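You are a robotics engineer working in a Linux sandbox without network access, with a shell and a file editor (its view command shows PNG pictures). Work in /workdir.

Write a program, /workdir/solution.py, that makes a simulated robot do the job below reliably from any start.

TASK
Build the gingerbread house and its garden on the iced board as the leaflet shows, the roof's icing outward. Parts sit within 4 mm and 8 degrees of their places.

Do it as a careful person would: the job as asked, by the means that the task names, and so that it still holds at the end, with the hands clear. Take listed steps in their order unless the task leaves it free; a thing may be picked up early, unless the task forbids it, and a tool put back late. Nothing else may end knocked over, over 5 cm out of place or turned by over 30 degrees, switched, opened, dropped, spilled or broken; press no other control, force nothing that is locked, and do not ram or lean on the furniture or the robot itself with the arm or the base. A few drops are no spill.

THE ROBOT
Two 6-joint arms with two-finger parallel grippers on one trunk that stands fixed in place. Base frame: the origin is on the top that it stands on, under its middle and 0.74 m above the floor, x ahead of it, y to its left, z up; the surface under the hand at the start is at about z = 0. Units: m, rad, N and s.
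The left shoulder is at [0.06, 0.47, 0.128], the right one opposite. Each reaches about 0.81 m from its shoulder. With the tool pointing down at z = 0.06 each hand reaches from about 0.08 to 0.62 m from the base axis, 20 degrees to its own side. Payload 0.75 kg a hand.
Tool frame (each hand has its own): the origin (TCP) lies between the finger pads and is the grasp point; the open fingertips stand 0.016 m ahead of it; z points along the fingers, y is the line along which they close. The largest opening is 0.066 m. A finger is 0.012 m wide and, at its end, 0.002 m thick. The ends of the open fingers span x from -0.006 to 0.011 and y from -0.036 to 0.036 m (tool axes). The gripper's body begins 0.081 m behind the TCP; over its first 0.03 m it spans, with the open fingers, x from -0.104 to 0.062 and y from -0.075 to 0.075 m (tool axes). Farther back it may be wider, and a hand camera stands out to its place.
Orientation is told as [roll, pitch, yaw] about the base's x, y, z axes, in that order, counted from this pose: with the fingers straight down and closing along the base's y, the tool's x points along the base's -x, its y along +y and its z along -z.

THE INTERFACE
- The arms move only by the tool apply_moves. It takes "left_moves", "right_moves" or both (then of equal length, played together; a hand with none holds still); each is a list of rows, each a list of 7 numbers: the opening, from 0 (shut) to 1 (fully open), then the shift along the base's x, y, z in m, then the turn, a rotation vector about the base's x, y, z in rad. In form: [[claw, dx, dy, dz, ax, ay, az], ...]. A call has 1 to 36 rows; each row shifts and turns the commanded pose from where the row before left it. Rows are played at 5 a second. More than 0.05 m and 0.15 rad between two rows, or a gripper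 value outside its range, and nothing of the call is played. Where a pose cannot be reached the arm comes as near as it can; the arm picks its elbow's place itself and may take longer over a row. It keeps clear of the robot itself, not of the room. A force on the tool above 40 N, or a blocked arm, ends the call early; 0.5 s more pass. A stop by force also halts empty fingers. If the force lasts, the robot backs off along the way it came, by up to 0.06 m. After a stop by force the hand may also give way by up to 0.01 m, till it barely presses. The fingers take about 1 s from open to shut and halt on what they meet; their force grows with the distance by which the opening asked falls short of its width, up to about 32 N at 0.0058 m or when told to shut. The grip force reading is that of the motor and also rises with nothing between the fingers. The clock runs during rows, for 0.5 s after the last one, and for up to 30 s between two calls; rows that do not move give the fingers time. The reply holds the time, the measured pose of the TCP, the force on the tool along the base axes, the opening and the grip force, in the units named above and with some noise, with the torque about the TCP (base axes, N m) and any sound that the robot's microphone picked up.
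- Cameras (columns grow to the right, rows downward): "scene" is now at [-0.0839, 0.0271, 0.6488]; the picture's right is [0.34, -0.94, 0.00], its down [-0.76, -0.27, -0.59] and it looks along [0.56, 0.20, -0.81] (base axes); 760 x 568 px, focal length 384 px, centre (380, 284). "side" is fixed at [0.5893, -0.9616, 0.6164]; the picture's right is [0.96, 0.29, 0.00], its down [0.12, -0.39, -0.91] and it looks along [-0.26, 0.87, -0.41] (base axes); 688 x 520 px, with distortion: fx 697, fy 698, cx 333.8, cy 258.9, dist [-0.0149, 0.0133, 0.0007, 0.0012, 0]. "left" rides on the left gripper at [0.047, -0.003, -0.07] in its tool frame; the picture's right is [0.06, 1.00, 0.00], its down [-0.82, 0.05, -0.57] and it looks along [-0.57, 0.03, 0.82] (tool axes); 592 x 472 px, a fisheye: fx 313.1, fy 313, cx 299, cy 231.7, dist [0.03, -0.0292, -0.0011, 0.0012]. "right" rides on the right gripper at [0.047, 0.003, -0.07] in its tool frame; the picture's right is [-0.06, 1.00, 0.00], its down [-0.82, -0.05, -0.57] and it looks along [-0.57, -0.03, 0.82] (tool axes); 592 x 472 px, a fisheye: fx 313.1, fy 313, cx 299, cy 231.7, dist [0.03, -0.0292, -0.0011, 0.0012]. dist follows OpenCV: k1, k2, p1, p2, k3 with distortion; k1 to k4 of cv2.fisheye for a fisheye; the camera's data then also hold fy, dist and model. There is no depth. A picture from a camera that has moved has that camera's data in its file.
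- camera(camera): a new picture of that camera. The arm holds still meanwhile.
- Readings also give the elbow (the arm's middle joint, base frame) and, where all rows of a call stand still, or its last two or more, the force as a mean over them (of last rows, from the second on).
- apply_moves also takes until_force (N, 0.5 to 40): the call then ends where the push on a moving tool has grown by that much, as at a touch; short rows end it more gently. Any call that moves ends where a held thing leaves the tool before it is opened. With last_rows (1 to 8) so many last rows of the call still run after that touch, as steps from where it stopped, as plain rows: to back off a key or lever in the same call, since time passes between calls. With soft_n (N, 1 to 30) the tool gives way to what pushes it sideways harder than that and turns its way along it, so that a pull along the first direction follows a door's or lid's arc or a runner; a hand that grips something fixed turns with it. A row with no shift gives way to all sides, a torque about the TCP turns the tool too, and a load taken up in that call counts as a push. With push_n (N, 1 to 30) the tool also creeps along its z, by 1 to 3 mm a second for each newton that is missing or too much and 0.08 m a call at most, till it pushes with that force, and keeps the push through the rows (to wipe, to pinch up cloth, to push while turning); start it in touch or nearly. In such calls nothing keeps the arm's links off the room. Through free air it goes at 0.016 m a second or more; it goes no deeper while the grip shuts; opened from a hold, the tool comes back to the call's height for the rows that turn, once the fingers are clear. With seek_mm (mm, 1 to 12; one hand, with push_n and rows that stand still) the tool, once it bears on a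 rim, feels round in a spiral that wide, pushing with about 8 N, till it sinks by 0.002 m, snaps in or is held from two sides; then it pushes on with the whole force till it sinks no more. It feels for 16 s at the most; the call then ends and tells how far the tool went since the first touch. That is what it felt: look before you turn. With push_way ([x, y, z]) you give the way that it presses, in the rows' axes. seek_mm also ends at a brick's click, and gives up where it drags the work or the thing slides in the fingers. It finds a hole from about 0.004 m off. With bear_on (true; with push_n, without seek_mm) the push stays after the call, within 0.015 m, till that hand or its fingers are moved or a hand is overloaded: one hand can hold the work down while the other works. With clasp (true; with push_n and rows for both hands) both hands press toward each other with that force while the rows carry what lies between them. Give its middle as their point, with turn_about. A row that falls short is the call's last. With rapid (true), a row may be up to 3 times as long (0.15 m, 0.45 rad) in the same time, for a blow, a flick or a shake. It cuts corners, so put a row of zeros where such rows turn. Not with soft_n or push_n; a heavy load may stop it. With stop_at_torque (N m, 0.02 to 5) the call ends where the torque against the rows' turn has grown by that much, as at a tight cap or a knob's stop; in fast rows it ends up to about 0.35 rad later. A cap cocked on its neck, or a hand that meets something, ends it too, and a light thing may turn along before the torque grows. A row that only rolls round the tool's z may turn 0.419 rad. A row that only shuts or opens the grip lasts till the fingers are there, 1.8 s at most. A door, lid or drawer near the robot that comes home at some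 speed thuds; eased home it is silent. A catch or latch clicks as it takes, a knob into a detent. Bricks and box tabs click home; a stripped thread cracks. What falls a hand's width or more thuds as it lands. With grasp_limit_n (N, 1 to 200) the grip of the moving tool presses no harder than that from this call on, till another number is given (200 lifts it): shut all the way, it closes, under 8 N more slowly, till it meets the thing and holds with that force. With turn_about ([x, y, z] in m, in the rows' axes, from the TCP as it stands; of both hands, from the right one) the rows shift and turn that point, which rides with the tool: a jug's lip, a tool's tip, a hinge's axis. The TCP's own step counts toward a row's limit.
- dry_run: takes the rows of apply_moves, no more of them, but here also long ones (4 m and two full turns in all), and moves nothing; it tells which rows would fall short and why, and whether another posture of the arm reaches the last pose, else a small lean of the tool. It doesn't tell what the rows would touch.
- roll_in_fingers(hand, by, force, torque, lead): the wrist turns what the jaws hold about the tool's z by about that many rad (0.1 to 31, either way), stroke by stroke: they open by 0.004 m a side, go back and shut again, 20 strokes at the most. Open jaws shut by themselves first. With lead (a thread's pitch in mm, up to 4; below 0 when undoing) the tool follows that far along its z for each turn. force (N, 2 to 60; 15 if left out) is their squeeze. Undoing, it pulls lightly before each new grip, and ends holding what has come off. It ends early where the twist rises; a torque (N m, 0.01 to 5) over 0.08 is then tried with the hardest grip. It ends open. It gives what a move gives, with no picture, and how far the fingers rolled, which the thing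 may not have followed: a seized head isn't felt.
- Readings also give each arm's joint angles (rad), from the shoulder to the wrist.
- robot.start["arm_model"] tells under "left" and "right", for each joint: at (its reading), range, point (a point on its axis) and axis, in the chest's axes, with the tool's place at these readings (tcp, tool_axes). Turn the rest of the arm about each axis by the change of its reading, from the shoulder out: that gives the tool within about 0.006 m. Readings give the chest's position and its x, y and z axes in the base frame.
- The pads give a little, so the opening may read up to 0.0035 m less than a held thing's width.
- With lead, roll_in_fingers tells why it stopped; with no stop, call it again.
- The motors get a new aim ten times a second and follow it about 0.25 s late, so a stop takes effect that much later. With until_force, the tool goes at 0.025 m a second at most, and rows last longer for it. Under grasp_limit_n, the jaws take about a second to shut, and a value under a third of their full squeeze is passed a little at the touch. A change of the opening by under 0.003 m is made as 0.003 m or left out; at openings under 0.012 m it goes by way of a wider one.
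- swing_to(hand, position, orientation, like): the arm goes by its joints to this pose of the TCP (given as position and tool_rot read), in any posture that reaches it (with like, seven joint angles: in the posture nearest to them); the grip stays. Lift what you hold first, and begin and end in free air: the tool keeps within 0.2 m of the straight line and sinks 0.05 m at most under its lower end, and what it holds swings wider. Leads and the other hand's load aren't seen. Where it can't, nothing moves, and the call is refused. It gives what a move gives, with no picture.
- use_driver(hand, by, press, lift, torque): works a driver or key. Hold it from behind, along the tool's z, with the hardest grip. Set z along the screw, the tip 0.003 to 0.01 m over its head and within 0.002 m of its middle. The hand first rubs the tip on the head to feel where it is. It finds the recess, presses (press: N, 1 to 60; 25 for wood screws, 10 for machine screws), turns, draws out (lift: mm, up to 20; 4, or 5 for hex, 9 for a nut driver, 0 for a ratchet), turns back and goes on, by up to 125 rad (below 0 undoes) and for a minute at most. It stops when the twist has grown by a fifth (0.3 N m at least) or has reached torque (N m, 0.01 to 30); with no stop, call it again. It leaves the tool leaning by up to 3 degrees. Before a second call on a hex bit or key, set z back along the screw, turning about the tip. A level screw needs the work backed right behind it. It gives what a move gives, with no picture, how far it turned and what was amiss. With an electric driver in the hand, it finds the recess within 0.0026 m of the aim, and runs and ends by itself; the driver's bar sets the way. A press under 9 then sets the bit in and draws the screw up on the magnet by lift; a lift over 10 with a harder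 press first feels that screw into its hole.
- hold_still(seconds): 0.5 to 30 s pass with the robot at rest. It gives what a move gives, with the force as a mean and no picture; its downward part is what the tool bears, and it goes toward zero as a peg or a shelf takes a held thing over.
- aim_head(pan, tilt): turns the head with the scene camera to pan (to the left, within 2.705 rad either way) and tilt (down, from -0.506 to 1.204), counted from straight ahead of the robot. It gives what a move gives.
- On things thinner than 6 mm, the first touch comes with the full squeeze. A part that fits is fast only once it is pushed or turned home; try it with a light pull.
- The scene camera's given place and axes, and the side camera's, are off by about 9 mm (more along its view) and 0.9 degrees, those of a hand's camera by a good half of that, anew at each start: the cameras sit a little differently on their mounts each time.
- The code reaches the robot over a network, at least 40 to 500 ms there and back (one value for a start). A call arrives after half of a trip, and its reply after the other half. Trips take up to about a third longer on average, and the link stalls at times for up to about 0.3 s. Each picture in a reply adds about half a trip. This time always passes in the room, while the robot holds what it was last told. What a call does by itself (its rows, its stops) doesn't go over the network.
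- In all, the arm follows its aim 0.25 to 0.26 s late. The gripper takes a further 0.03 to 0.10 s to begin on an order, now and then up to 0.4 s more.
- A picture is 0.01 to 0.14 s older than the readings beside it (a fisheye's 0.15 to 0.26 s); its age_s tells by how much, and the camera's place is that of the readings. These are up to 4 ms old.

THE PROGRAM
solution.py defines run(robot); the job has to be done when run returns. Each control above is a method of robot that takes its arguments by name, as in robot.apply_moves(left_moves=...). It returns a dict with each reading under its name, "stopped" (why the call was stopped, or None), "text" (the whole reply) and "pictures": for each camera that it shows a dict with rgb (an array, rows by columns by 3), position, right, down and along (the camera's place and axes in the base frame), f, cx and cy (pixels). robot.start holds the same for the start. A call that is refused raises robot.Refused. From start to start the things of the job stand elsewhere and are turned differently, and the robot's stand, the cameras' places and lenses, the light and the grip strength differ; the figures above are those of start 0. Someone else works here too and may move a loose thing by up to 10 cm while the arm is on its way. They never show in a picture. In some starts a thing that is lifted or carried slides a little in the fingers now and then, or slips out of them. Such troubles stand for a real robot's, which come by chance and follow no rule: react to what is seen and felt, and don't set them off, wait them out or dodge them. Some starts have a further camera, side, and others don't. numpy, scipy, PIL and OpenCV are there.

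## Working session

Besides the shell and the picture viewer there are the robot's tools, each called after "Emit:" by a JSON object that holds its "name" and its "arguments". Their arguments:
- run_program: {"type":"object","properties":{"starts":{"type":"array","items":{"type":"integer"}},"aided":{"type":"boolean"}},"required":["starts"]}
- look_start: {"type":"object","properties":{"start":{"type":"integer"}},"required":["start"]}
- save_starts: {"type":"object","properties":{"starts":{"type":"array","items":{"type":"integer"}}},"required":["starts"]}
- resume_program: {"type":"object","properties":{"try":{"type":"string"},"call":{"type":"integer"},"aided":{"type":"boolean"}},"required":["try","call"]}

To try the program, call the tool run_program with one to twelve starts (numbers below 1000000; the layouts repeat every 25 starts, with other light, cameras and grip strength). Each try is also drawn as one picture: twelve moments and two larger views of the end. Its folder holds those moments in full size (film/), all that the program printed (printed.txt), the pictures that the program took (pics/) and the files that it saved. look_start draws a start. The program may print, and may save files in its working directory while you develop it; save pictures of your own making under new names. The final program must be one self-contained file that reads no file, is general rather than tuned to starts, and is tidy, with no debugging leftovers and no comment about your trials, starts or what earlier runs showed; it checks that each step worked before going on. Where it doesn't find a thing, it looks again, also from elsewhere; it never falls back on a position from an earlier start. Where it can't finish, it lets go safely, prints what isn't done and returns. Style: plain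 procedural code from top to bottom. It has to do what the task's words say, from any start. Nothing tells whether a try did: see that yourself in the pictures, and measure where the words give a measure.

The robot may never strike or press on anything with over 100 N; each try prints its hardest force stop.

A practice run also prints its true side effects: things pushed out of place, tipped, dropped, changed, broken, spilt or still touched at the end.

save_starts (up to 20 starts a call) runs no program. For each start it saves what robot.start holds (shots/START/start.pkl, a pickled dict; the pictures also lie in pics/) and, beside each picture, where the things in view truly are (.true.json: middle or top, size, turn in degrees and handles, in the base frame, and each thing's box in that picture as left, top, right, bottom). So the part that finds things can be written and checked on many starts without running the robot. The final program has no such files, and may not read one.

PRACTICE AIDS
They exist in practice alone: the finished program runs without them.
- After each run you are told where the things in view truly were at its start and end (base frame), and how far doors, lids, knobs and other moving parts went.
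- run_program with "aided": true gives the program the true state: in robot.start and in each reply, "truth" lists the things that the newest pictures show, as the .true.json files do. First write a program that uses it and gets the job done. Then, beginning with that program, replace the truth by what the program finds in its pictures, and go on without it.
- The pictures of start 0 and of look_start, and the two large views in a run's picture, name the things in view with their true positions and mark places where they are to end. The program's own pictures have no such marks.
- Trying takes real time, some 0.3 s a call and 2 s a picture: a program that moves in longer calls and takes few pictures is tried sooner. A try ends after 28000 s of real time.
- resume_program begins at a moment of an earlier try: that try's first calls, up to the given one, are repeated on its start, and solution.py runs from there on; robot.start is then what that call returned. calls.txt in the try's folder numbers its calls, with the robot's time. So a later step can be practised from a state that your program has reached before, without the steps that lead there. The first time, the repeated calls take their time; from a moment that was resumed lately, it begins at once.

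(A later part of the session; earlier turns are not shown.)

```bash
cd /workdir && cat src/d_world.py src/e_motion.py
```

```text
# ---------------------------------------------------------------- what is known about the room
# Things form a tree: each has a pose (local) on another thing or on the table.  One Kalman filter holds the
# errors of all these poses together with the errors of the arms' joint readings.

world = Record()
FLEX = spread(0.5, 0.2, (0, 0, -0.1))               # how far a hand strays from where its joints put it
NUDGE = spread((2, 2, 0.01), (0.01, 0.01, 1))       # how far a touch shifts a thing that stands on the table
ANYWHERE = spread((50, 50, 0.3), (0.05, 0.05, 20))
IN_SLOT = spread((0.7, 0.4, 0.2), (1, 0.1, 0.3))    # how a part may stand in a slot
LYING = spread((1.5, 2, 2), (3, 3, 0.01), (0, 0, 0.04))


def add_thing(name, shape=None, on=None, local=None, covariance=ANYWHERE, **more):
    first = len(world.covariance)
    world.covariance = block_diag(world.covariance, covariance)
    world.things.append(Record(name=name, shape=shape, on=on, local=local, leeway=covariance,
                               rows=slice(first, first + 6), **more))
    return world.things[-1]


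def where(thing):
    return thing.local if thing.on is None else where(thing.on) @ thing.local


def is_found(thing):
    return thing.local is not None and (thing.on is None or is_found(thing.on))


def solids(but=()):
    return [thing for thing in world.things if thing.shape and is_found(thing) and thing not in but]


def load_of(arm):
    return next((thing for thing in solids() if thing.on is arm), None)


def put(thing, on, local, covariance, leeway=None):
    """Begin anew with what is known about a thing; its leeway is how it may move there unnoticed."""
    thing.on, thing.local, thing.leeway = on, local, covariance if leeway is None else leeway
    world.covariance[thing.rows] = world.covariance[:, thing.rows] = 0
    loosen(thing, covariance)


def loosen(thing, covariance):
    world.covariance[thing.rows, thing.rows] += covariance


def influence(thing):
    """How each error shifts and turns the thing, in the base frame."""
    matrix = np.zeros((6, len(world.covariance))) if thing.on is None else influence(thing.on)
    matrix[:, thing.rows] = getattr(thing, "axes", adjoint(where(thing)))
    return matrix


def relative(thing, other):
    """How each error shifts and turns the thing as seen from the other, in the thing's frame."""
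    return adjoint(inv(where(thing))) @ (influence(thing) - influence(other))


def doubt(thing, other):
    rows = relative(thing, other)
    return rows @ world.covariance @ rows.T


def pose_arm(arm):
    """Work out an arm's joint angles and pose from its reading."""
    arm.q = arm.reading + arm.offsets
    arm.on.local = forward(arm.name, arm.q)
    nudged = [forward(arm.name, arm.q + 1e-6 * joint) @ inv(arm.on.local) for joint in np.eye(6)]
    arm.on.axes = np.array([(*pose[:3, 3], pose[2, 1], pose[0, 2], pose[1, 0]) for pose in nudged]).T / 1e-6


def note_joints(arm, reading):
    """Take in a new reading; the farther the hand has gone, the less is known of its flex."""
    distance, angle = apart(forward(arm.name, arm.reading), forward(arm.name, reading))
    kept = np.exp(-(distance + 0.15 * angle) / 0.2)
    world.covariance[arm.rows] *= kept
    world.covariance[:, arm.rows] *= kept
    loosen(arm, (1 - kept ** 2) * FLEX)
    arm.local, arm.reading = from_vector(kept * to_vector(arm.local)), reading
    pose_arm(arm)


def tool_reading(reply, hand):
    pose = shift(*reply[hand + "_position"])
    pose[:3, :3] = Rotation.from_euler("xyz", reply[hand + "_tool_rot"]).as_matrix()
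    return pose @ DOWN


def joint_reading(reply, hand):
    rough = np.array(reply[hand + "_joint angles"])[[0, 1, 3, 4, 5, 6]] * JOINT_SIGN[hand]
    fine = inverse(hand, tool_reading(reply, hand), rough)
    return rough if fine is None else fine


def correct(errors):
    for thing in world.things:
        if thing.local is not None:
            thing.local = thing.local @ from_vector(errors[thing.rows])
    for arm in world.arms:
        arm.offsets = arm.offsets + errors[arm.on.rows]
        pose_arm(arm)


def blur_of(thing):
    """The error that is left in a fit however many outlines it has."""
    return spread(0.1, 0.1, thing.shape.surface.mean(0) if thing.shape else (0, 0, 0)) * (9 if stock(thing) else 1)


def surprise(view, thing, result):
    """How far a fit lies from what was expected, in squared standard deviations."""
    pull = result.information @ to_vector(inv(where(thing)) @ result.pose) + result.pull
    expected = doubt(thing, view.arm.camera) + blur_of(thing)
    return pull @ np.linalg.solve(result.information @ expected @ result.information + result.information
                                  + 1e-3 * inv(expected), pull)


def absorb(view, thing, result):
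    """Correct all that is known by a fit."""
    camera, total = view.arm.camera, np.zeros(len(world.covariance))
    seen = inv(view.pose) @ result.pose
    for _ in range(3):
        rows = relative(thing, camera)
        expected = rows @ world.covariance @ rows.T + blur_of(thing)
        gain = world.covariance @ rows.T @ inv(np.eye(6) + result.information @ expected)
        miss = to_vector(inv(where(thing)) @ where(camera) @ seen) + rows @ total
        step = gain @ (result.information @ miss + result.pull) - total
        correct(step)
        total += step
    world.covariance -= gain @ result.information @ rows @ world.covariance
    world.covariance = (world.covariance + world.covariance.T) / 2
    view.pose = where(camera)


# ---------------------------------------------------------------- seeing things

def stock(thing):
    """The parts that stand in the rack or the tray."""
    return [part for part in world.parts if part.on is thing] if thing in (world.rack, world.tray) else []


def figure(thing):
    """The edges by which a thing is known, and those of its own bodies that may hide them."""
    edges = np.vstack([thing.shape.edges] + [moved_edges(part.local, part.shape.edges) for part in stock(thing)])
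    own = [(part.shape, part.local, 0, True) for part in stock(thing) if not part.shape.round]
    if thing in world.parts and not thing.shape.round:
        return edges, [(thing.shape, np.eye(4), 0, True)]
    return edges, own + [(thing.shape, np.eye(4), 0, False)] * bool(own)


def in_the_way(thing):
    """The bodies that may hide a thing's edges, or lie behind them in the same colour."""
    return [(other.shape, where(other), 3 * (other in world.parts), other.shape.cue == thing.shape.cue and other in world.parts)
            for other in solids([thing] + stock(thing)) if other.shape.outline is not None]


def mask_hands(view, tool, gap):
    """Hide what the camera's own fingers and the other arm take up in a view."""
    other = view.arm.other
    view.hidden = np.zeros_like(view.hidden)
    view.hidden[425:] = 1
    for side in (1, -1):
        cover(view, apply(tool, finger(FINGER, gap, side)))
        cover(view, apply(where(other), finger(FINGER, other.gap, side)))
    for sides in HAND_BOXES:
        cover(view, apply(where(other), box(*sides)))
    elbow, wrist, _ = links(other.name, other.q)
    cover(view, apply(elbow, box((-35, 35), (-40, 40), (0, 320))))
    cover(view, apply(wrist, box((-35, 35), (-35, 35), (-20, 50))))


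def photograph(arm):
    view = make_view(world.robot.camera(camera=arm.name)["pictures"][arm.name])
    note_joints(arm, inverse(arm.name, view.pose @ inv(arm.mount), arm.reading))
    view.arm, view.readings, view.gap = arm, [each.reading for each in world.arms], arm.gap
    view.pose = where(arm.camera)
    mask_hands(view, where(arm), arm.gap)
    arm.view = view
    return view


def is_good(result, count=25, share=0.5):
    return result.count >= count and result.share >= share


def is_edge_on(view, thing):
    """Whether a view shows a part too nearly along its face to tell where it has moved to."""
    if thing not in world.parts or thing.shape.round:
        return thing.on is view.arm
    return abs(unit(apply(inv(where(thing)), view.pose[:3, 3]) - thing.shape.surface.mean(0))[1]) < 0.2


def sight(view, thing):
    """Look for a thing in a view where it should be, or moved within its leeway, and learn from it.

    It counts as moved only if it fits clearly better so."""
    (edges, own), edge_on = figure(thing), is_edge_on(view, thing)
    count, clear = 20 if thing in world.parts else 45, 0.72 if stock(thing) or thing.shape is STICK else 0.82
    expected = 2 * (doubt(thing, view.arm.camera) + blur_of(thing))
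    results = []
    for slack in (0,) if edge_on else (0.05, 1, 1, 4):
        result = fit(view, edges, where(thing), expected + slack * thing.leeway, in_the_way(thing), own)
        if is_good(result, count, 0.73 * clear):
            result.moved = surprise(view, thing, result) > 20
            if not result.moved or result.share > 0.9 * clear and not edge_on:
                results.append(result)
                if result.share > clear and not result.moved:
                    break
    if not results:
        return False
    result = max(results, key=lambda each: each.count * each.share / (1.3 if each.moved else 1))
    if result.moved:
        loosen(thing, 4 * thing.leeway)
    absorb(view, thing, result)
    return True


def sight_fingers(view):
    """Learn from the fingers' edges how the camera sits on its hand."""
    arm, rows = view.arm, []
    eye = arm.camera.local[:3, 3]
    for side, (a, b, outward) in product((1, -1), FINGER_LINES):
        a, b = finger(np.array([a, b]) * MM, view.gap, side)
        normal = unit(np.cross(b - a, eye - a))
        normal *= np.sign(normal @ np.multiply(outward, (1, side, 1)))
        rows.append(mark_rows(spaced(a / MM, b / MM, 1.2), normal, "dark", unit(eye - a)))
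    bare = Record(**{**vars(view), "hidden": np.zeros_like(view.hidden)})
    result = fit(bare, np.vstack(rows), where(arm), 2 * (doubt(arm, arm.camera) + blur_of(arm)))
    if is_good(result, 60, 0.5):
        absorb(view, arm, result)
    mask_hands(view, where(arm), view.gap)


def discover(view, thing, around, span, headings, count):
    """Search a view for a thing that stands on the table."""
    (edges, own), camera = figure(thing), view.arm.camera
    shaky = influence(camera) @ world.covariance @ influence(camera).T
    results = [fit(view, edges, pose, spread(4, (0.1, 0.1, 2)) + carried(inv(pose), shaky), in_the_way(thing), own)
               for pose in search([view], edges, around, span, headings)]
    result = max(results, key=lambda each: each.count * each.share)
    if not is_good(result, count, 0.6):
        return False
    put(thing, None, levelled(result.pose), ANYWHERE, NUDGE)
    absorb(view, thing, result)
    return True


# ---------------------------------------------------------------- keeping clear

MARGIN = 0.02                                       # room to keep on a way through free air
WIDEST = 0.066
BACK_WALL = 0.68
STAND = np.vstack([tube((0, 0, 0), (0, 0, 0.75), 0.055)]
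                  + [tube((*place[:2], 0), (*place[:2], top), radius) for place in SHOULDER.values()
                     for top, radius in ((0.025, 0.11), (0.17, 0.07))])
OTHER_JOBS = box_surface((150, 600), (-600, -290), (0, 90), 15)


def reach(arm, tool, near=None, spare=0.0):
    """The joint angles that bring a hand to a pose, with so much to spare before their limits, or None."""
    q = inverse(arm.name, tool @ inv(arm.local), near)
    return q if q is not None and np.minimum(q - arm.offsets - JOINT_LOW, JOINT_HIGH - q + arm.offsets).min() > spare else None


def arm_surface(arm, q, gap):
    elbow, wrist, tool = links(arm.name, q)
    return np.vstack([apply(tool, hand_surface(round(gap / MM))[0]), tube(SHOULDER[arm.name], elbow[:3, 3], 0.06),
                      tube(apply(elbow, (0, 0, -0.04)), apply(elbow, (0, 0, FOREARM + 0.03)), 0.042)])


def scenery(but=(), more=()):
    """A search tree over the surfaces of everything that a hand must keep clear of."""
    surfaces = [apply(where(thing), thing.shape.surface) for thing in solids(but)]
    return cKDTree(np.vstack([STAND, OTHER_JOBS, *surfaces, *more]), leafsize=32, balanced_tree=False)


def scenery_for(arm, coming=()):
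    """The same with the other arm as it stands, and in the postures that it will come to."""
    postures = [q for q in (arm.other.q, *coming) if q is not None]
    return scenery([load_of(arm)], [arm_surface(arm.other, q, arm.other.gap) for q in postures])


def gap_to_link(points, a, b):
    run = (b - a)[:, None]
    along = np.clip(((points - a[:, None]) * run).sum(-1) / (run * run).sum(-1), 0, 1)
    return norm(points - a[:, None] - along[..., None] * run, axis=-1)


def room_at(points, tree, farthest):
    """How far points are from the scenery, the table and the room's walls."""
    return np.min([tree.query(points, distance_upper_bound=farthest)[0], points[..., 2] - world.floor,
                   world.side_wall - points[..., 1], BACK_WALL - points[..., 0]], 0)


def room(arm, path, gap, tree, load=None):
    """For each posture, how far the arm stays from all else; load is (shape, pose in the hand)."""
    local, needs = hand_surface(round(gap / MM))
    if load:
        held = apply(load[1], load[0].surface[::1 + len(load[0].surface) // 300])
        local, needs = np.vstack([local, held]), np.r_[needs, np.zeros(len(held))]
    elbows, wrists, tools = np.array([links(arm.name, q) for q in path]).transpose(1, 0, 2, 3)
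    points = local @ tools[:, :3, :3].transpose(0, 2, 1) + tools[:, None, :3, 3]
    elbows, wrists = elbows[:, :3, 3], wrists[:, :3, 3]
    far = points[:, norm(local + WRIST_TO_TCP * UP, axis=1) > 0.1][:, ::3]
    own = np.minimum(gap_to_link(far, elbows, wrists) - 0.02, gap_to_link(far, elbows, 0 * elbows + SHOULDER[arm.name]) - 0.06)
    forearm = wrists[:, None] + np.linspace(0, 1, 12)[:, None] * (elbows - wrists)[:, None]
    waist, shoulder, elbow = np.array(path)[:, :3].T
    heel = SHOULDER[arm.name][1] + 0.3 * np.sin(shoulder) * np.sin(waist)
    ahead = UPPER_ARM * np.sin(shoulder + UPPER_BEND) + FOREARM * np.sin(shoulder + elbow)
    return np.min([own.min(1), (room_at(points, tree, 0.04) - needs).min(1), room_at(forearm, tree, 0.08).min(1) - 0.045,
                   world.side_wall - heel - 0.03, ahead - 0.08], 0).clip(max=0.03)


def held(arm):
    part = load_of(arm)
    return part and (part.shape, part.local)


def between(arm, a, b, step):
    """Postures from a to b, with no part of the hand going farther than step from one to the next."""
    lever = max(0.25, norm(forward(arm.name, a)[:3, 3] - SHOULDER[arm.name]))
    length = norm((b - a) * (lever, lever, 0.4, 0.2, 0.25, 0.15))
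    return list(np.linspace(a, b, 2 + int(length / step))[1:])


def route(arm, goal, gap):
    """The corners of a way through free air to a posture, or None."""
    tree, load, ends = scenery_for(arm), held(arm), np.array([arm.q, goal])
    tight = room(arm, ends, gap, tree, load) - 0.002

    def is_free(a, b):
        path = np.array(between(arm, a, b, 0.015))
        needed = np.minimum((tight + 0.03 * norm(path[:, None] - ends, axis=2)).min(1), MARGIN)
        return all((room(arm, path[k::4], gap, tree, load) >= needed[k::4]).all() for k in range(min(4, len(path))))

    if is_free(*ends):
        return [goal]
    branches = [[[arm.q]], [[goal]]]
    for k in range(240):
        side = k % 2
        branch = branches[side][0 if k < 6 else RANDOM.integers(len(branches[side]))]
        if k < 6:
            corner = reach(arm, shift(z=0.05 * (1 + k // 2)) @ forward(arm.name, branch[-1]), branch[-1])
        else:
            toward = RANDOM.uniform(0, 0.6, 6) * (ends[1 - side] - branch[-1]) * RANDOM.integers(2)
            corner = branch[-1] + toward + RANDOM.normal((0, -0.25, 0, 0, 0.1, 0), 0.2) * RANDOM.uniform(0.2, 1.2)
            corner = np.clip(corner, JOINT_LOW + arm.offsets, JOINT_HIGH + arm.offsets)
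        if corner is None or not is_free(branch[-1], corner):
            continue
        branches[side].append(branch + [corner])
        for facing in branches[1 - side][:-4:-1]:
            if is_free(corner, facing[-1]):
                way = branch + [corner] + facing[::-1]
                return (way[::-1] if side else way)[1:]
    return None


# ---------------------------------------------------------------- moving the arms
# Friction keeps each joint short of its command by a play, on whichever side it came from, and its weight adds
# a sag.  Commands are led by both, and both are learnt from the readings after each free move.

PLAY = np.array([2, 10, 5, 2.5, 2.5, 2.5]) / 1000
SAG = np.array([0, -12, -7, 0, 0, 0]) / 1000


def take_readings(reply):
    for arm in world.arms:
        note_joints(arm, joint_reading(reply, arm.name))
        arm.gap = reply[arm.name + "_finger_gap"]


def aim_at_reading(arm):
    arm.aim, arm.sent = arm.reading, forward(arm.name, arm.reading)


def command(arm, aims, openings):
    """Play joint commands and gaps as rows."""
    rows = []
    for arm.aim, arm.opening in zip(aims, openings):
        tool = forward(arm.name, arm.aim)
        step = np.r_[tool[:3, 3] - arm.sent[:3, 3], to_vector(tool @ inv(arm.sent))[3:]]
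        count = 1 + int(max(norm(step[:3]) / 0.049, norm(step[3:]) / 0.149))
        step = np.round(step / count, 4)
        rows += [[float(np.clip(arm.opening / WIDEST, 0, 1)), *map(float, step)]] * count
        arm.sent[:3, 3] += count * step[:3]
        arm.sent[:3, :3] = from_vector(count * step)[:3, :3] @ arm.sent[:3, :3]
    for first in range(0, len(rows), 36):
        reply = world.robot.apply_moves(**{arm.name + "_moves": rows[first:first + 36]})
        take_readings(reply)
        if reply["stopped"] or "out of reach" in reply["text"]:
            aim_at_reading(arm)
            raise Trouble(f"the {arm.name} arm was stopped: {reply['stopped'] or 'out of reach'}")


def follow(arm, path, openings=None, rest=1, touching=False):
    """Move along postures, one to a row."""
    openings = list(np.broadcast_to(arm.opening if openings is None else openings, len(path)))
    lead, last, aims = arm.aim - arm.reading, arm.q, []
    start, sides = arm.reading, np.zeros(6)
    for q in path:
        moves = abs(q - last) > 0.0006
        sides, last = np.where(moves, np.sign(q - last), sides), np.where(moves, q, last)
        lead = np.where(sides == 0, lead, arm.sag + sides * arm.play)
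        if not aims:
            aims.append(arm.reading + lead)
        aims.append(last - arm.offsets + lead)
    command(arm, aims + aims[-1:] * rest, openings[:1] + openings + openings[-1:] * rest)
    miss = np.where(sides == 0, 0, arm.aim - arm.reading - lead)
    if abs(miss).max() > 0.15:
        aim_at_reading(arm)
        raise Trouble(f"the {arm.name} arm didn't follow")
    if not touching:
        turned = (sides * arm.sides < 0) & (norm(arm.reading - start) < 0.15)
        arm.play = np.clip(arm.play + turned * sides * miss / 4, 0.3 * PLAY, 1.6 * PLAY)
        arm.sag = arm.sag + miss * np.where(turned, 0.75, 1)
    arm.sides = np.where(sides == 0, arm.sides, sides)


def lines(arm, tools, step, start=None):
    """Postures along straight lines through tool poses, or None where they leave the arm's reach."""
    path = [arm.q if start is None else start]
    for tool in tools:
        begin = forward(arm.name, path[-1]) @ arm.local
        move = to_vector(inv(begin) @ tool)
        for share in np.linspace(0, 1, 2 + int(max(norm(move[:3]), 0.25 * norm(move[3:])) / step))[1:]:
            path.append(reach(arm, begin @ from_vector(share * move), path[-1], -0.06))
            if path[-1] is None:
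                return None
    return path[1:]


def glide(arm, *tools, step=0.01, **options):
    """Move the hand in straight lines through tool poses."""
    path = lines(arm, tools, step)
    if path is None:
        raise Trouble(f"the {arm.name} hand can't get there in a straight line")
    follow(arm, path, **options)


def settle(arm, tool, within, tries=3):
    """Move the hand straight to a pose, and again till it rests near enough to it."""
    for _ in range(tries):
        distance, angle = apart(where(arm), tool)
        if max(distance, 0.08 * angle) < within:
            break
        glide(arm, tool)


def set_gap(arm, gap, rows=3):
    command(arm, [arm.aim] * rows, [gap] * rows)


def travel(arm, goal, gap=None):
    """Go to a posture through free air, with the other arm out of the way."""
    gap = arm.opening if gap is None else gap
    if goal is None:
        raise Trouble(f"the {arm.name} hand can't reach that far")
    widest = max(gap, arm.gap)
    other = cKDTree(arm_surface(arm.other, arm.other.q, arm.other.gap))
    crowded = other.query(arm_surface(arm, goal, widest))[0].min() < 0.04
    corners = None if crowded and not load_of(arm.other) else route(arm, goal, widest)
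    if corners is None and goal is not arm.home and norm(arm.other.q - arm.other.home) > 0.1:
        travel(arm.other, arm.other.home)
        corners = route(arm, goal, widest)
    if corners is None:
        raise Trouble(f"there is no free way for the {arm.name} arm")
    path = []
    for a, b in zip([arm.q] + corners, corners):
        path += between(arm, a, b, 0.03 if load_of(arm) else 0.04)
        path.append(b)
    if len(path) > 5 and room(arm, [goal], gap, scenery_for(arm), held(arm))[0] < 0.028:
        follow(arm, path[:-3], gap)
        path = path[-3:]
    follow(arm, path, gap)
```

```bash
cd /workdir && cat src/f_look.py src/g_plan.py
```

```text
# ---------------------------------------------------------------- looking around

def viewpoints(arm, point, distances, steepest=0.25, coming=()):
    """Postures with room around them from which the camera looks at a point, between its fingers."""
    tree, found = scenery_for(arm, coming), []
    for _ in range(2500):
        way = unit(RANDOM.standard_normal(3))
        way[2] = -abs(way[2])
        if way[2] > -steepest:
            continue
        eye = from_axes(RANDOM.standard_normal(3), way, point - way * RANDOM.uniform(*distances))
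        q = reach(arm, eye @ turn("x", -18 * DEG) @ inv(arm.camera.local))
        if q is not None and abs(q[3]) < 1.4 and room(arm, [q], WIDEST, tree)[0] > 0.028:
            found.append(q)
            if len(found) == 40:
                break
    return found


def view_worth(arm, q, things):
    """How much a picture from a posture would tell about the first of these things, and about the second."""
    view, tool = Record(**vars(arm.lens)), forward(arm.name, q)
    view.pose = tool @ arm.camera.local
    mask_hands(view, tool, WIDEST)
    worth = 0
    for thing, weight in zip(things, (1, 0.4)):
        (edges, own), pose = figure(thing), where(thing)
        slope = contour(view, edges, pose, in_the_way(thing) + [(a, pose @ b, c, d) for a, b, c, d in own]).slope
        worth += weight * np.linalg.slogdet(np.eye(6) + slope.T @ slope @ thing.leeway * 600 / (60 + len(slope)))[1]
    return worth


def look(arm, *things):
    """Take a picture and learn from it; tells for each of the things whether it shows."""
    view = photograph(arm)
    return [sight(view, thing) for thing in things]


def watch(arm, things, coming=(), tries=3):
    """Bring a free hand's camera to where it sees things well, and look, till each has shown."""
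    middle = apply(where(things[0]), things[0].shape.surface.mean(0))
    options = viewpoints(arm, middle, (0.15, 0.3), 0.1, coming) + viewpoints(arm, middle, (0.3, 0.45), 0.1, coming)[:15]
    if room(arm, [arm.q], WIDEST, scenery_for(arm, coming))[0] > 0.025:
        options.append(arm.q)
    options.sort(key=lambda q: view_worth(arm, q, things) - 0.5 * norm(q - arm.q) + (q is arm.q), reverse=True)
    seen = np.zeros(len(things), bool)
    while options and tries and not seen.all():
        best, tries = options[0], tries - 1
        if best is not arm.q or arm.opening < WIDEST:
            travel(arm, best, WIDEST)
        seen |= look(arm, *things[::-1])[::-1]
        options = [q for q in options if norm((q - best)[:5]) > 0.5]
    return seen


def look_down(point):
    """A picture of a spot on the table from high above, by the nearer free hand that can take one."""
    for arm in sorted(world.arms, key=lambda arm: norm(SHOULDER[arm.name][:2] - point[:2])):
        options = [] if load_of(arm) else viewpoints(arm, np.r_[point[:2], 0], (0.33, 0.42), 0.85)
        if options:
            travel(arm, min(options, key=lambda q: norm(q - arm.q) + 4 * (forward(arm.name, q) @ arm.camera.local)[2, 2]), WIDEST)
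            return photograph(arm)
    return None


def spots_around(point):
    return [np.add(point[:2], step) for step in ((0, 0), (0, 0), (0, 0.12), (0, -0.12), (0.1, 0), (-0.1, 0))]


def find_fixture(thing, near):
    """Find the board, the rack or the tray, looking from one place after another."""
    for spot in spots_around(near):
        view = look_down(spot)
        if view:
            sight_fingers(view)
            if discover(view, thing, spot, 0.15, np.arange(120) * 3 * DEG, 120):
                return view
    raise Trouble(f"the {thing.name} can't be found")


def sight_fixtures(view):
    for thing in (world.board, world.rack, world.tray):
        if is_found(thing):
            sight(view, thing)


def calibrate(views):
    """Learn the errors of the joints and the cameras' mounts from pictures taken in very different postures."""
    for arm, things in zip(world.arms, ((world.board, world.rack), (world.tray, world.board))):
        taken = [arm.q]
        for k in range(6):
            options = viewpoints(arm, where(things[k % 2])[:3, 3], (0.28, 0.42), 0.55)
            if options:
                taken.append(max(options, key=lambda q: min(norm((q - done) * (2, 2, 2, 1, 1, 0.4)) for done in taken)))
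                travel(arm, taken[-1], (WIDEST, 0.04, WIDEST)[k % 3])
                views.append(photograph(arm))
                sight_fingers(views[-1])
                sight_fixtures(views[-1])
        travel(arm, arm.home, WIDEST)
    world.covariance = world.first_covariance.copy()
    for view in views:
        recall(view)
        sight_fingers(view)
        sight_fixtures(view)


def recall(view):
    """Bring the arms' model to where they stood for a view."""
    for arm, reading in zip(world.arms, view.readings):
        note_joints(arm, reading)
    view.pose = where(view.arm.camera)
    mask_hands(view, where(view.arm), view.gap)


def spot_lollipop(view, part):
    """Search a view for a lollipop that lies about."""
    camera = view.arm.camera
    shaky = influence(camera) @ world.covariance @ influence(camera).T
    for pose in lying_lollipops(view, part.shape.cue):
        result = fit(view, part.shape.edges, pose, 2 * LYING + carried(inv(pose), shaky))
        if is_good(result, 20, 0.6):
            put(part, None, result.pose, 4 * LYING, LYING)
            absorb(view, part, result)
            return True
    return False


def find_lollipop(part, near):
    """Find a lollipop, looking from one place after another."""
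    part.local = None
    everywhere = sorted(product((0.17, 0.42), (-0.2, 0.0, 0.2, 0.4)), key=lambda spot: norm(near[:2] - spot))
    for spot in [near] + 2 * everywhere:
        view = look_down(np.array(spot))
        if view and spot_lollipop(view, part):
            return
    raise Trouble(f"the {part.name} can't be found")


def survey():
    """Find everything, with the hands kept high until the arms' errors are known."""
    for arm in world.arms[::-1]:
        travel(arm, arm.home, WIDEST)
    views = [find_fixture(thing, near) for thing, near in
             ((world.board, (0.27, 0.18)), (world.rack, (0.33, 0.46)), (world.tray, (0.3, -0.12)))]
    calibrate(views)
    for part, view in product(world.parts[-2:], views[::-1]):
        recall(view)
        sight(view, part) if is_found(part) else spot_lollipop(view, part)
    for near in ((0.56, 0.15), (0.6, -0.3)):
        leaflet_pose = search(views, LEAFLET.edges, np.array(near), 0.15, np.arange(-108, -70, 3) * DEG)[0]
        add_thing("leaflet", LEAFLET, None, leaflet_pose, NUDGE)
    set_gap(world.arms[0], WIDEST, 1)
    world.side_wall = max(world.side_wall, apply(where(world.rack), RACK.surface)[:, 1].max())
    for part in world.parts[-2:]:
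        if not is_found(part):
            find_lollipop(part, where(world.tray)[:3, 3])
    world.floor = 0.0


# ---------------------------------------------------------------- choosing grips
# A grip is the pose of the tool in a part's frame, with the gap to come with and a cost.  A hold is a grip by an
# arm on the part at some pose.  Where no hold serves both to take a part and to set it, it is handed over.

PINCH = shift(PINCH_X, 0, 0.007)
FLIPS = (np.eye(4), turn("z", np.pi))
APPROACH = 0.035


def make_grips(pinch, width, cost):
    return [Record(pose=pinch @ flip @ inv(PINCH), gap=width + 0.012, width=width, cost=cost) for flip in FLIPS]


@cache
def grips_of(shape):
    grips = []
    if shape is STICK:
        for angle, station in product(range(-45, 46, 15), (0.06, 0.035, 0.085)):
            grips += make_grips(shift(z=station) @ turn("y", (90 + angle) * DEG) @ shift(z=-0.0035), 0.012,
                                abs(angle) / 60 + 20 * abs(station - 0.06))[:1]
    elif shape.round:
        for angle in range(60, 121, 15):
            grips += make_grips(shift(z=0.031) @ turn("y", angle * DEG) @ shift(z=-0.0035), 0.004, 0.0)
        for angle in range(60, 181, 15):
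            grips += make_grips(shift(z=0.057) @ turn("y", angle * DEG), 0.022, 0.3)
    else:
        outline, middle = np.float32(shape.outline), shape.surface.mean(0) * (1, 0, 1)
        pad = box((-6.5, 0, 6.5), [0], (-11, -5, 0, 4, 9))
        for angle, lane in product(range(-120, 121, 15), np.linspace(-0.3, 0.3, 7) * np.ptp(outline, axis=0).max()):
            for depth in np.arange(-0.09, 0.02, 0.002):
                pinch = shift(*middle) @ turn("y", (180 + angle) * DEG) @ shift(lane, 0, depth)
                if sum(cv2.pointPolygonTest(outline, spot[::2], False) < 0 for spot in apply(pinch, pad)) < 3:
                    if apply(inv(pinch), shape.surface)[:, 2].min() > -0.04:
                        grips += make_grips(pinch, 0.006, abs(angle) / 120 + 25 * abs(pinch[0, 3]))
                    break
    return grips


@cache
def likenesses(shape):
    """The turns that leave a part looking the same."""
    if not shape.round:
        return FLIPS[:1] if shape is ROOF else FLIPS
    rolls = [turn("z", k * 15 * DEG) for k in range(24)]
    return rolls + [shift(z=0.12) @ turn("x", np.pi) @ roll for roll in rolls if shape is STICK]


def strain(arm, q):
    """A cost for a posture that is near its limits or has the forearm twisted."""
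    spare = np.minimum(q - JOINT_LOW, JOINT_HIGH - q)
    return np.clip(0.4 - spare, 0, None).sum() * 2 + 0.3 * abs(q[3])


def try_hold(arm, grip, pose, rise, tree, spare):
    """The hold on a part at a pose, if the hand can come there open and can lift the part from there."""
    tool = pose @ grip.pose
    path = [reach(arm, tool, None, spare)] if tool[2, 2] < 0.2 else [None]
    for other in (tool @ shift(z=-APPROACH), shift(z=rise / 2) @ tool, shift(z=rise) @ tool):
        if path[-1] is None:
            return None
        path.append(reach(arm, other, path[0], spare))
    clear = -1 if path[-1] is None else room(arm, path, grip.gap, tree).min()
    if clear < 0.0015:
        return None
    return Record(arm=arm, grip=grip, pose=pose, q=path[0],
                  cost=grip.cost + strain(arm, path[0]) + 0.004 / clear + 0.5 * (1 + tool[2, 2]))


def best_holds(part, poses, rise, spare, choices=None):
    """For each arm and grip, the best hold on the part at one of these poses; the best come first."""
    tree, holds = scenery([part]), []
    for arm, grip in choices or product(world.arms, grips_of(part.shape)):
        options = [try_hold(arm, grip, pose @ like, rise, tree, spare)
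                   for pose, like in product(poses, likenesses(part.shape))]
        holds += sorted(filter(None, options), key=lambda hold: hold.cost)[:1]
    return sorted(holds, key=lambda hold: hold.cost)


def release_poses(part):
    """Where a part may be let go: a roof panel stands steeper in its hooks, and the stick hangs over the ridge."""
    goal = where(world.board) @ part.goal
    if part.shape is ROOF:
        return [goal @ steeper(angle * DEG) for angle in (14, 20, 26)]
    return [shift(z=0.003 * (part.shape is STICK)) @ goal]


def steeper(angle):
    """The move of a roof panel that is raised by an angle while its foot stays in the hooks."""
    return shift(0, 0.003, 0.006 * np.sin(angle)) @ turn("x", angle) @ shift(y=-0.003)


def meeting(part, giver, first, second, tree):
    """The postures in which the other hand can take a part with the second grip, or None."""
    taker = giver.other
    hand = cKDTree(hand_surface(round(first.gap / MM))[0])
    options = []
    for like in likenesses(part.shape):
        theirs = inv(first.pose) @ like @ second.pose
        if theirs[2, 2] < 0.5 and theirs[2, 2] > -0.99:
            points, needs = hand_surface(round(second.gap / MM))
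            if (hand.query(apply(theirs, points), distance_upper_bound=0.03)[0] - 2 * needs).min() > 0.005:
                options.append((like, theirs))
    found = []
    for k in range(60 * bool(options)):
        like, theirs = options[k % len(options)]
        inner = from_axes(UP - theirs[:3, 2], UP + theirs[:3, 2], theirs[:3, 3] / 2)
        tip = RANDOM.uniform(-0.3, 1.4)
        outer = from_axes((0, -SHOULDER[giver.name][1], 0), (np.sin(tip), 0, -np.cos(tip)),
                          RANDOM.normal((0.3, 0.02, 0.24), 0.035))
        tool = outer @ from_vector(np.r_[0, 0, 0, RANDOM.normal(0, 0.3, 3)]) @ inv(inner)
        postures = [reach(arm, pose @ shift(z=-back), None, 0.15)
                    for arm, pose in ((giver, tool), (taker, tool @ theirs)) for back in (0, APPROACH)]
        if all(q is not None for q in postures) and min(room(giver, postures[:2], first.gap, tree).min(),
                                                        room(taker, postures[2:], second.gap, tree).min()) > MARGIN:
            found.append(Record(q=postures[0], like=like, grip=second,
                                cost=strain(giver, postures[0]) + strain(taker, postures[2])))
            if len(found) == 6:
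                break
    return min(found, key=lambda each: each.cost, default=None)


def plan(part, starts, spare):
    """Of some holds, the one to begin with, and either the hold at the goal or the handover that comes next."""
    poses, rise, tree = release_poses(part), part.entry + 0.02, scenery([part])
    ends = best_holds(part, poses, rise, spare, [(start.arm, start.grip) for start in starts]) if starts else []
    pairs = [(a, b) for a, b in product(starts, ends) if a.arm is b.arm and a.grip is b.grip]
    if pairs:
        return *min(pairs, key=lambda pair: pair[0].cost + pair[1].cost), None
    pairs = sorted(product(starts, best_holds(part, poses, rise, 0.12)), key=lambda pair: pair[0].cost + pair[1].cost)
    for start, end in [(a, b) for a, b in pairs if a.arm is not b.arm][:1500]:
        handover = meeting(part, start.arm, start.grip, end.grip, tree)
        if handover:
            return start, None, handover
    middles = sorted(grips_of(part.shape), key=lambda grip: grip.cost)
    for (start, end), middle in product([(a, b) for a, b in pairs if a.arm is b.arm][:12], middles):
        handover = meeting(part, start.arm, start.grip, middle, tree)
        if handover and meeting(part, start.arm.other, middle, end.grip, tree):
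            return start, None, handover
    raise Trouble(f"no way was found to bring the {part.name} to its place")
```

```bash
cd /workdir && cat src/h_skills.py src/z_main.py
```

```text
# ---------------------------------------------------------------- taking and setting parts

PLACED = spread((0.8, 0.8, 0.8), (2, 1, 1))         # how a part may settle when it is let go


def off_goal(part):
    """How the middle of a part is shifted from its goal, along the board's axes, and by what angle it is turned."""
    middle = shift(z=part.shape.height / 2)
    goal, pose = part.goal @ middle, inv(where(world.board)) @ where(part) @ middle
    angles = [apart(goal, pose @ inv(middle) @ like @ middle)[1] for like in likenesses(part.shape)]
    if part.shape.round:
        along = goal[:3, 2] @ pose[:3, 2]
        angles = [np.arccos(min(abs(along) if part.shape is STICK else along, 1))]
    return pose[:3, 3] - goal[:3, 3], min(angles)


def is_seated(part):
    """Whether a part rests where it should, though a roof panel or the stick may be off along the ridge."""
    if part.on is not world.board or part.lost:
        return False
    off, angle = off_goal(part)
    if part.shape in (ROOF, STICK):
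        return norm(off[::2]) < 0.005 and abs(off[1]) < 0.014 and angle < 7 * DEG
    return norm(off) < 0.0035 and angle < 7 * DEG


def is_home(part):
    return is_seated(part) and (part.shape not in (ROOF, STICK) or abs(off_goal(part)[0][1]) < 0.0025)


def find_again(part):
    """Look for a part that wasn't where it should be."""
    if part.on in (world.board, world.rack, world.tray):
        free = min((arm for arm in world.arms if not load_of(arm)), key=lambda arm: norm(SHOULDER[arm.name] - where(part)[:3, 3]))
        seen, support_seen = watch(free, [part, part.on])
        if not support_seen:
            find_fixture(part.on, where(part.on)[:3, 3])
            seen, _ = watch(free, [part, part.on])
        part.lost = not seen
    if part.lost and part.shape in LOLLIPOPS.values():
        find_lollipop(part, where(part)[:3, 3])
        part.lost = False
    if part.lost:
        raise Trouble("it can't be found")


def check_grip(arm, part):
    if not is_gripped(arm, part.grip):
        put(part, None, where(part), ANYWHERE)
        part.lost = True
        raise Trouble("it slipped out of the fingers")


def grip_on(part):
    """The grip as it has turned out."""
    return Record(**{**vars(part.grip), "pose": inv(part.local)})


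def is_gripped(arm, grip):
    return max(grip.width - 0.0055, 0.0006) < arm.gap < grip.width + 0.001


def close_on(arm, part, grip):
    """Shut the fingers on a part, which centres it and lays it flat against the pads."""
    ball = grip.width > 0.02
    off = to_vector(inv(where(arm) @ PINCH) @ where(part) @ grip.pose @ PINCH) * (1, 0, 1, ball, 1, ball)
    set_gap(arm, 0, 2)
    if not is_gripped(arm, grip):
        set_gap(arm, grip.gap)
        glide(arm, where(arm) @ shift(z=-APPROACH))
        part.lost = part.on not in world.arms
        raise Trouble("the fingers missed it")
    part.grip = grip
    local = PINCH @ from_vector(off) @ inv(grip.pose @ PINCH)
    sliding = spread((2.5, 0.15, 2.5), 3 if ball else (0.4, 3, 0.4))
    put(part, arm, local, carried(inv(local) @ PINCH, sliding))


def come_to(arm, part, grip):
    """Bring the open fingers around a part, looking on the way."""
    things = [part.on] * (part.on is not None and part.on not in world.arms) + [part]
    travel(arm, reach(arm, where(part) @ grip.pose @ shift(z=-APPROACH)), grip.gap)
    if not any(look(arm, *things)) and part.on not in world.arms:
        part.lost = True
        raise Trouble("it isn't where it was")
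    settle(arm, where(part) @ grip.pose @ shift(z=-0.027), 0.002)
    settle(arm, where(part) @ grip.pose, 0.0012, 2)
    look(arm, *things)


def take(part, hold):
    """Grip a part and lift it straight up."""
    arm, support = hold.arm, part.on
    part.local = part.local @ inv(where(part)) @ hold.pose
    come_to(arm, part, hold.grip)
    close_on(arm, part, hold.grip)
    if support:
        loosen(support, NUDGE / 16)
    lift(arm)
    check_grip(arm, part)


def lift(arm):
    """Raise a hand straight up, gently at first, by as much of 0.1 m as it can reach."""
    paths = [lines(arm, [shift(z=rise) @ where(arm)], 0.004) for rise in (0.1, 0.08, 0.06, 0.045, 0.03, 0.015)]
    if not any(paths):
        raise Trouble(f"the {arm.name} hand can't go up from there")
    path = next(filter(None, paths))
    follow(arm, path[:3] + path[::-4][::-1])


def back_off():
    """Take the hands out of tight places: straight up with a part, else back along the fingers."""
    for arm in sorted(world.arms, key=lambda arm: bool(load_of(arm))):
        if room(arm, [arm.q], arm.gap, scenery_for(arm), held(arm))[0] < 0.01:
            lift(arm) if load_of(arm) else glide(arm, where(arm) @ shift(z=-APPROACH))


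def hand_over(part, handover):
    giver, taker = part.on, part.on.other
    travel(giver, handover.q)
    check_grip(giver, part)
    loosen(part, part.leeway)
    if not watch(taker, [part]).all():
        raise Trouble("it can't be seen in the hand")
    part.local = part.local @ handover.like
    come_to(taker, part, handover.grip)
    gap = part.grip.gap
    close_on(taker, part, handover.grip)
    set_gap(giver, gap)
    glide(giver, where(giver) @ shift(z=-APPROACH))
    travel(giver, giver.home)
    check_grip(taker, part)


def tool_for(part, pose):
    """The tool pose that holds a part at a pose on the board."""
    return where(world.board) @ pose @ inv(part.local)


def sunk(part, goal):
    """How far a held part is above its goal."""
    return (inv(where(world.board)) @ where(part))[2, 3] - goal[2, 3]


def line_up(arm, part, pose):
    """Hold a part at a pose just over its place, as the cameras of both hands see it."""
    settle(arm, tool_for(part, shift(z=0.006) @ pose), 0.001, 2)
    look(arm, world.board, part)
    settle(arm, tool_for(part, pose), 0.001, 1)
    look(arm.other, world.board, part)
    settle(arm, tool_for(part, pose), 0.0006)


def insert(arm, part, goal, aside):
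    """Lower a part into its slot, corner first, or into its hole or the notches of the parts below."""
    if part.entry > 0.01 or part.shape.round:
        start = shift(z=part.entry + 0.003) @ goal @ shift(*aside)
        stages = [[shift(z=part.entry - 0.005) @ goal @ shift(*aside)]]
        stages += [[shift(z=height) @ goal] for height in np.linspace(part.entry, 0, 2 + int(part.entry / 0.04))[1:]]
    else:
        foot = part.shape.outline[part.shape.outline[:, 1] == 0, 0].max()

        def cocked(inward, across, height, raised):
            return goal @ shift(foot - inward, across, height) @ turn("y", raised / (2 * foot)) @ shift(-foot)

        start = cocked(0.002, aside[1], 0.011, 0.004)
        stages = [[cocked(0.002, aside[1], 0.0045, 0.004)], [cocked(-0.0005, 0, 0.004, 0.004)],
                  [cocked(-0.0005, 0, 0.002, 0.001), goal]]
    line_up(arm, part, start)
    for poses in stages:
        glide(arm, *(tool_for(part, pose) for pose in poses), step=0.003 if part.entry < 0.01 else 0.005, touching=True)
    loosen(part, part.leeway / 4)
    loosen(world.board, NUDGE / 16)
    look(arm.other, world.board, part)
    if 0.0007 < sunk(part, goal) < 0.004:
        glide(arm, shift(z=-0.0005) @ tool_for(part, goal), touching=True)
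    return sunk(part, goal) < 0.0025


def lay_roof(arm, part, goal):
    """Stand a roof panel in its hooks, then let it sink on the inner finger, which is drawn out from under it."""
    line_up(arm, part, shift(z=0.005) @ goal)
    glide(arm, tool_for(part, goal), step=0.002, touching=True)
    standing, tool = where(world.board) @ goal, where(arm)
    outward = -standing[:3, 1]
    opened = shift(*(0.003 * outward)) @ tool
    tip = apply(opened @ PINCH, (0, 0, 0.008)) - 0.0065 * outward
    edge = apply(where(world.board) @ part.goal @ steeper(5 * DEG), (apply(inv(standing), tip)[0], 0.003, 0.084))
    drawn = shift(*(edge - tip)) @ opened
    glide(arm, opened, opened, opened, openings=0.013, touching=True)
    glide(arm, drawn, drawn @ shift(z=-0.005), step=0.002, touching=True)


def is_inside_out(view, part):
    """Whether a view shows a roof panel's icing on the face that was taken for the plain one, or the reverse."""
    side = np.sign(apply(inv(where(part)), view.pose[:3, 3])[1])
    spots = pixels(view, apply(where(part), box(np.arange(-52, 53), [3 * side], np.arange(10, 75))))
    shown = in_frame(view, spots) & (sample(view.hidden, spots, 0) == 0)
    if is_edge_on(view, part) or shown.mean() < 0.5:
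        return False
    blue = np.log(sample(view.rgb[..., 2], spots[shown]) + 12)
    icing = np.mean(blue > np.quantile(blue, 0.25) + 0.5)
    return icing < 0.03 if side < 0 else icing > 0.2


def set_down(part, hold):
    """Carry a part over its place, line it up by both cameras, set it there, let go and look at it."""
    arm, board = hold.arm, world.board
    goal = inv(where(board)) @ hold.pose
    over = shift(z=part.entry + 0.02) @ goal
    travel(arm, reach(arm, tool_for(part, over), hold.q))
    check_grip(arm, part)
    loosen(part, part.leeway)
    coming = [hold.q, reach(arm, hold.pose @ hold.grip.pose @ shift(z=-APPROACH), hold.q)]
    seen, board_seen = watch(arm.other, [part, board], coming)
    if not board_seen:
        find_fixture(board, where(board)[:3, 3])
    if not (seen and board_seen):
        raise Trouble("it can't be seen over its place")
    if part.shape is ROOF:
        if is_inside_out(arm.other.view, part):
            put(part, arm, part.local @ FLIPS[1], part.leeway)
            raise Trouble("its icing faces inward")
        lay_roof(arm, part, goal)
    elif part.shape is STICK:
        line_up(arm, part, shift(z=0.003) @ goal)
        settle(arm, tool_for(part, goal), 0.0007, 2)
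    else:
        for aside in np.array([(0, 0), (0, 0), (0.6, 1), (-0.6, -1), (-1, 0.6), (1, -0.6)]) * MM:
            if insert(arm, part, goal, aside):
                break
            glide(arm, shift(z=part.entry + 0.015 - sunk(part, goal)) @ where(arm), step=0.005)
            check_grip(arm, part)
            watch(arm.other, [part, board], coming)
        else:
            raise Trouble("it doesn't go in")
    if part.shape is not ROOF:
        set_gap(arm, part.grip.gap)
    put(part, board, part.goal if part.shape in (ROOF, STICK) else goal, PLACED)
    glide(arm, where(arm) @ shift(z=-APPROACH), step=0.007)
    part.lost = not any([look(each, board, part)[1] for each in (arm, arm.other)])


def nudge(part):
    """Push a roof panel or the stick along the ridge to its place, by its end, with shut fingers."""
    board = world.board
    watch(min(world.arms, key=lambda arm: norm(where(arm)[:3, 3] - where(part)[:3, 3])), [part, board])
    if is_home(part) or not is_seated(part):
        return
    off = off_goal(part)[0]
    way = -np.sign(off[1]) * np.array([0, 1.0, 0])
    end = apply(part.goal, (0, 0, part.shape.height / 2)) + off * (1, 0, 1) - way * (0.06 if part.shape is STICK else 0.062)
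    tips, tree, holds = hand_surface(0)[0], scenery(), []
    for arm, lean, roll in product(world.arms, range(35, 81, 15), range(0, 360, 45)):
        tool = from_axes(way, way * np.sin(lean * DEG) - UP * np.cos(lean * DEG), end) @ turn("z", roll * DEG)
        tool = tool @ shift(-PINCH_X, 0, -0.015)
        tool = shift(*(-way * ((apply(tool, tips) - end) @ way).max())) @ tool
        grip = Record(pose=shift(*(-way * (abs(off[1]) + 0.008))) @ tool, gap=0.0, cost=0.0, end=tool)
        holds.append(try_hold(arm, grip, where(board), 0, tree, 0.08))
    if not any(holds):
        raise Trouble("its end is out of reach")
    hold = min(filter(None, holds), key=lambda hold: hold.cost)
    arm, grip = hold.arm, hold.grip
    travel(arm, reach(arm, where(board) @ grip.pose @ shift(z=-APPROACH)), 0.0)
    watch(arm.other, [part, board], [hold.q])
    look(arm, board, part)
    settle(arm, where(board) @ grip.pose, 0.001)
    glide(arm, where(board) @ grip.end, step=0.002, touching=True)
    glide(arm, where(board) @ grip.pose @ shift(z=-APPROACH))
    put(part, board, part.goal, PLACED)
    part.lost = not any([look(each, board, part)[1] for each in (arm, arm.other)])


def lay_aside(part):
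    """Lower a held part onto a free spot of the table, tilted as it is, and let go of it there."""
    arm, grip, tree, holds = part.on, grip_on(part), scenery([part]), []
    for _ in range(600):
        pose = turn("z", RANDOM.uniform(-np.pi, np.pi)) @ where(part)
        points = np.vstack([apply(pose, part.shape.surface), apply(pose @ grip.pose, FINGER + 0.002 * UP)])
        spot = (*RANDOM.uniform((0.1, -0.25), (0.5, 0.4)) - pose[:2, 3], 0.001 - points[:, 2].min())
        free = min(tree.query(points[:-len(FINGER)] + spot)[0].min(), 0.04)
        hold = free > 0.012 and try_hold(arm, grip, shift(*spot) @ pose, 0.04, tree, 0.15)
        if hold:
            hold.cost -= 100 * free
            holds.append(hold)
    if not holds:
        raise Trouble("there is no free spot to lay it on")
    pose = min(holds, key=lambda hold: hold.cost).pose
    travel(arm, reach(arm, shift(z=0.04) @ pose @ grip.pose))
    glide(arm, pose @ grip.pose, step=0.005, touching=True)
    set_gap(arm, grip.gap)
    put(part, None, where(part), LYING)
    glide(arm, where(arm) @ shift(z=-APPROACH))
    part.lost = not look(arm, part)[0]


# ---------------------------------------------------------------- the job

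def add_arm(hand):
    start = world.robot.start
    lens, reading = make_view(start["pictures"][hand]), joint_reading(start, hand)
    world.robot.swing_to(hand=hand, position=start[hand + "_position"], orientation=start[hand + "_tool_rot"],
                         like=start[hand + "_joint angles"])
    mount = inv(tool_reading(start, hand)) @ lens.pose
    joints = add_thing(hand + " joints", covariance=np.diag((np.array([1, 1, 1.5, 2.5, 2.5, 3]) * DEG) ** 2))
    home = inverse(hand, shift(0.3, 0.3 * np.sign(SHOULDER[hand][1]), 0.27) @ DOWN)
    arm = add_thing(hand, None, joints, np.eye(4), FLEX, reading=reading, offsets=np.zeros(6),
                    sag=SAG, play=PLAY, sides=np.zeros(6), gap=start[hand + "_finger_gap"], opening=WIDEST, mount=mount, lens=lens, home=home)
    arm.camera, lens.arm = add_thing(hand + " camera", None, arm, mount, spread((3, 3, 6), 0.4)), arm
    aim_at_reading(arm)
    pose_arm(arm)
    return arm


def add_part(name, shape, on, local, goal, entry=0.008, needs=()):
    """A part with its place in the rack or the tray, its goal on the board, how deep it goes in there, and the
    numbers of the parts that it rests on."""
    world.parts.append(add_thing(name, shape, on, local, IN_SLOT, goal=goal, entry=entry, needs=needs, lost=False))


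def set_up(robot):
    vars(world).clear()
    vars(world).update(robot=robot, things=[], parts=[], covariance=np.zeros((0, 0)), floor=0.17, side_wall=0.595)
    left, right = world.arms = [add_arm(hand) for hand in HANDS]
    left.other, right.other = right, left
    world.board, world.rack, world.tray = add_thing("board", BOARD), add_thing("rack", RACK), add_thing("tray", TRAY)
    rack, tray, across = world.rack, world.tray, turn("z", np.pi / 2)
    stand = [shift(0, -0.1 + 0.04 * k, 0.008) for k in range(6)]
    for k, side in enumerate((-1, 1)):
        add_part("side wall", WALL, rack, stand[k], shift(0.043 * side, 0.032, 0.008) @ across)
    add_part("door gable", DOOR_GABLE, rack, stand[4], shift(0, -0.011, 0.016), 0.072, (0, 1))
    add_part("window gable", WINDOW_GABLE, rack, stand[5], shift(0, 0.075, 0.016), 0.072, (0, 1))
    for k, side in enumerate((-1, 1)):
        add_part("roof panel", ROOF, rack, stand[2 + k], shift(0, 0.032, 0.016) @ turn("z", side * np.pi / 2)
                 @ shift(0, -0.061, 0.0668) @ turn("x", -np.pi / 4) @ shift(y=-0.003), needs=(2, 3))
    add_part("candy stick", STICK, tray, shift(-0.06, -0.095, 0.03) @ turn("y", np.pi / 2),
             shift(0, 0.092, 0.15) @ turn("x", np.pi / 2), needs=(4, 5))
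    for side in (-1, 1):
        add_part("lower tree half", LOWER_TREE, tray, shift(0.042 * side, 0, 0.0125), shift(0.107 * side, 0.02, 0.008))
    for k, side in enumerate((-1, 1)):
        add_part("pointed tree half", POINTED_TREE, tray, shift(0.042 * side, 0.045, 0.0125),
                 shift(0.107 * side, 0.02, 0.016) @ across, 0.05, (7 + k,))
    add_part("gingerbread man", MAN, tray, shift(-0.044, -0.045, 0.0125), shift(-0.058, -0.075, 0.008))
    add_part("fence", FENCE, tray, shift(0.036, -0.045, 0.0125), shift(0.058, -0.075, 0.008))
    for colour, x in HOLES.items():
        add_part(colour + " lollipop", LOLLIPOPS[colour], None, None, shift(x * MM, -0.072, 0.008))
    world.first_covariance = world.covariance.copy()


def next_step(part):
    if part.lost:
        find_again(part)
    elif part.on in world.arms:
        _, end, handover = plan(part, [Record(arm=part.on, grip=grip_on(part), cost=0)], 0.02)
        set_down(part, end) if end else hand_over(part, handover)
    elif is_seated(part):
        nudge(part)
    else:
        take(part, plan(part, best_holds(part, [where(part)], 0.035, 0.1), 0.1)[0])


def is_off_board(part):
    """Whether a lollipop lies clear of the board."""
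    points = apply(inv(where(world.board)) @ where(part), part.shape.surface)
    return is_seated(part) or part.on not in world.arms and not (abs(points[:, :2]) < (0.135, 0.1)).all(1).any()


def next_step_aside(part):
    if part.lost:
        find_again(part)
    elif part.on in world.arms:
        lay_aside(part)
    else:
        holds = best_holds(part, [where(part)], 0.035, 0.1)
        if not holds:
            raise Trouble("it is out of reach")
        take(part, holds[0])


def attempt(part, step):
    """Do a step; if that goes wrong, say why and draw back."""
    try:
        step(part)
        return True
    except (Trouble, world.robot.Refused) as trouble:
        print(f"{part.name}: {trouble}")
    with suppress(Trouble, world.robot.Refused):
        back_off()
    return False


def bring(part, step, is_there):
    """Take a part from wherever it is to where it should be, a step at a time, and don't keep it in the hand."""
    troubles = 0
    for _ in range(20):
        if is_there(part) or troubles == 5:
            break
        troubles += not attempt(part, step)
    if part.on in world.arms:
        attempt(part, lay_aside)


def build():
    for part in world.parts[-2:]:
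        bring(part, next_step_aside, is_off_board)
    for part in world.parts:
        if all(is_seated(world.parts[k]) for k in part.needs):
            bring(part, next_step, is_home)
    for arm in world.arms:
        travel(arm, arm.home, WIDEST)
    print("Not done:", [part.name for part in world.parts if not is_home(part)])


def run(robot):
    set_up(robot)
    survey()
    build()
```

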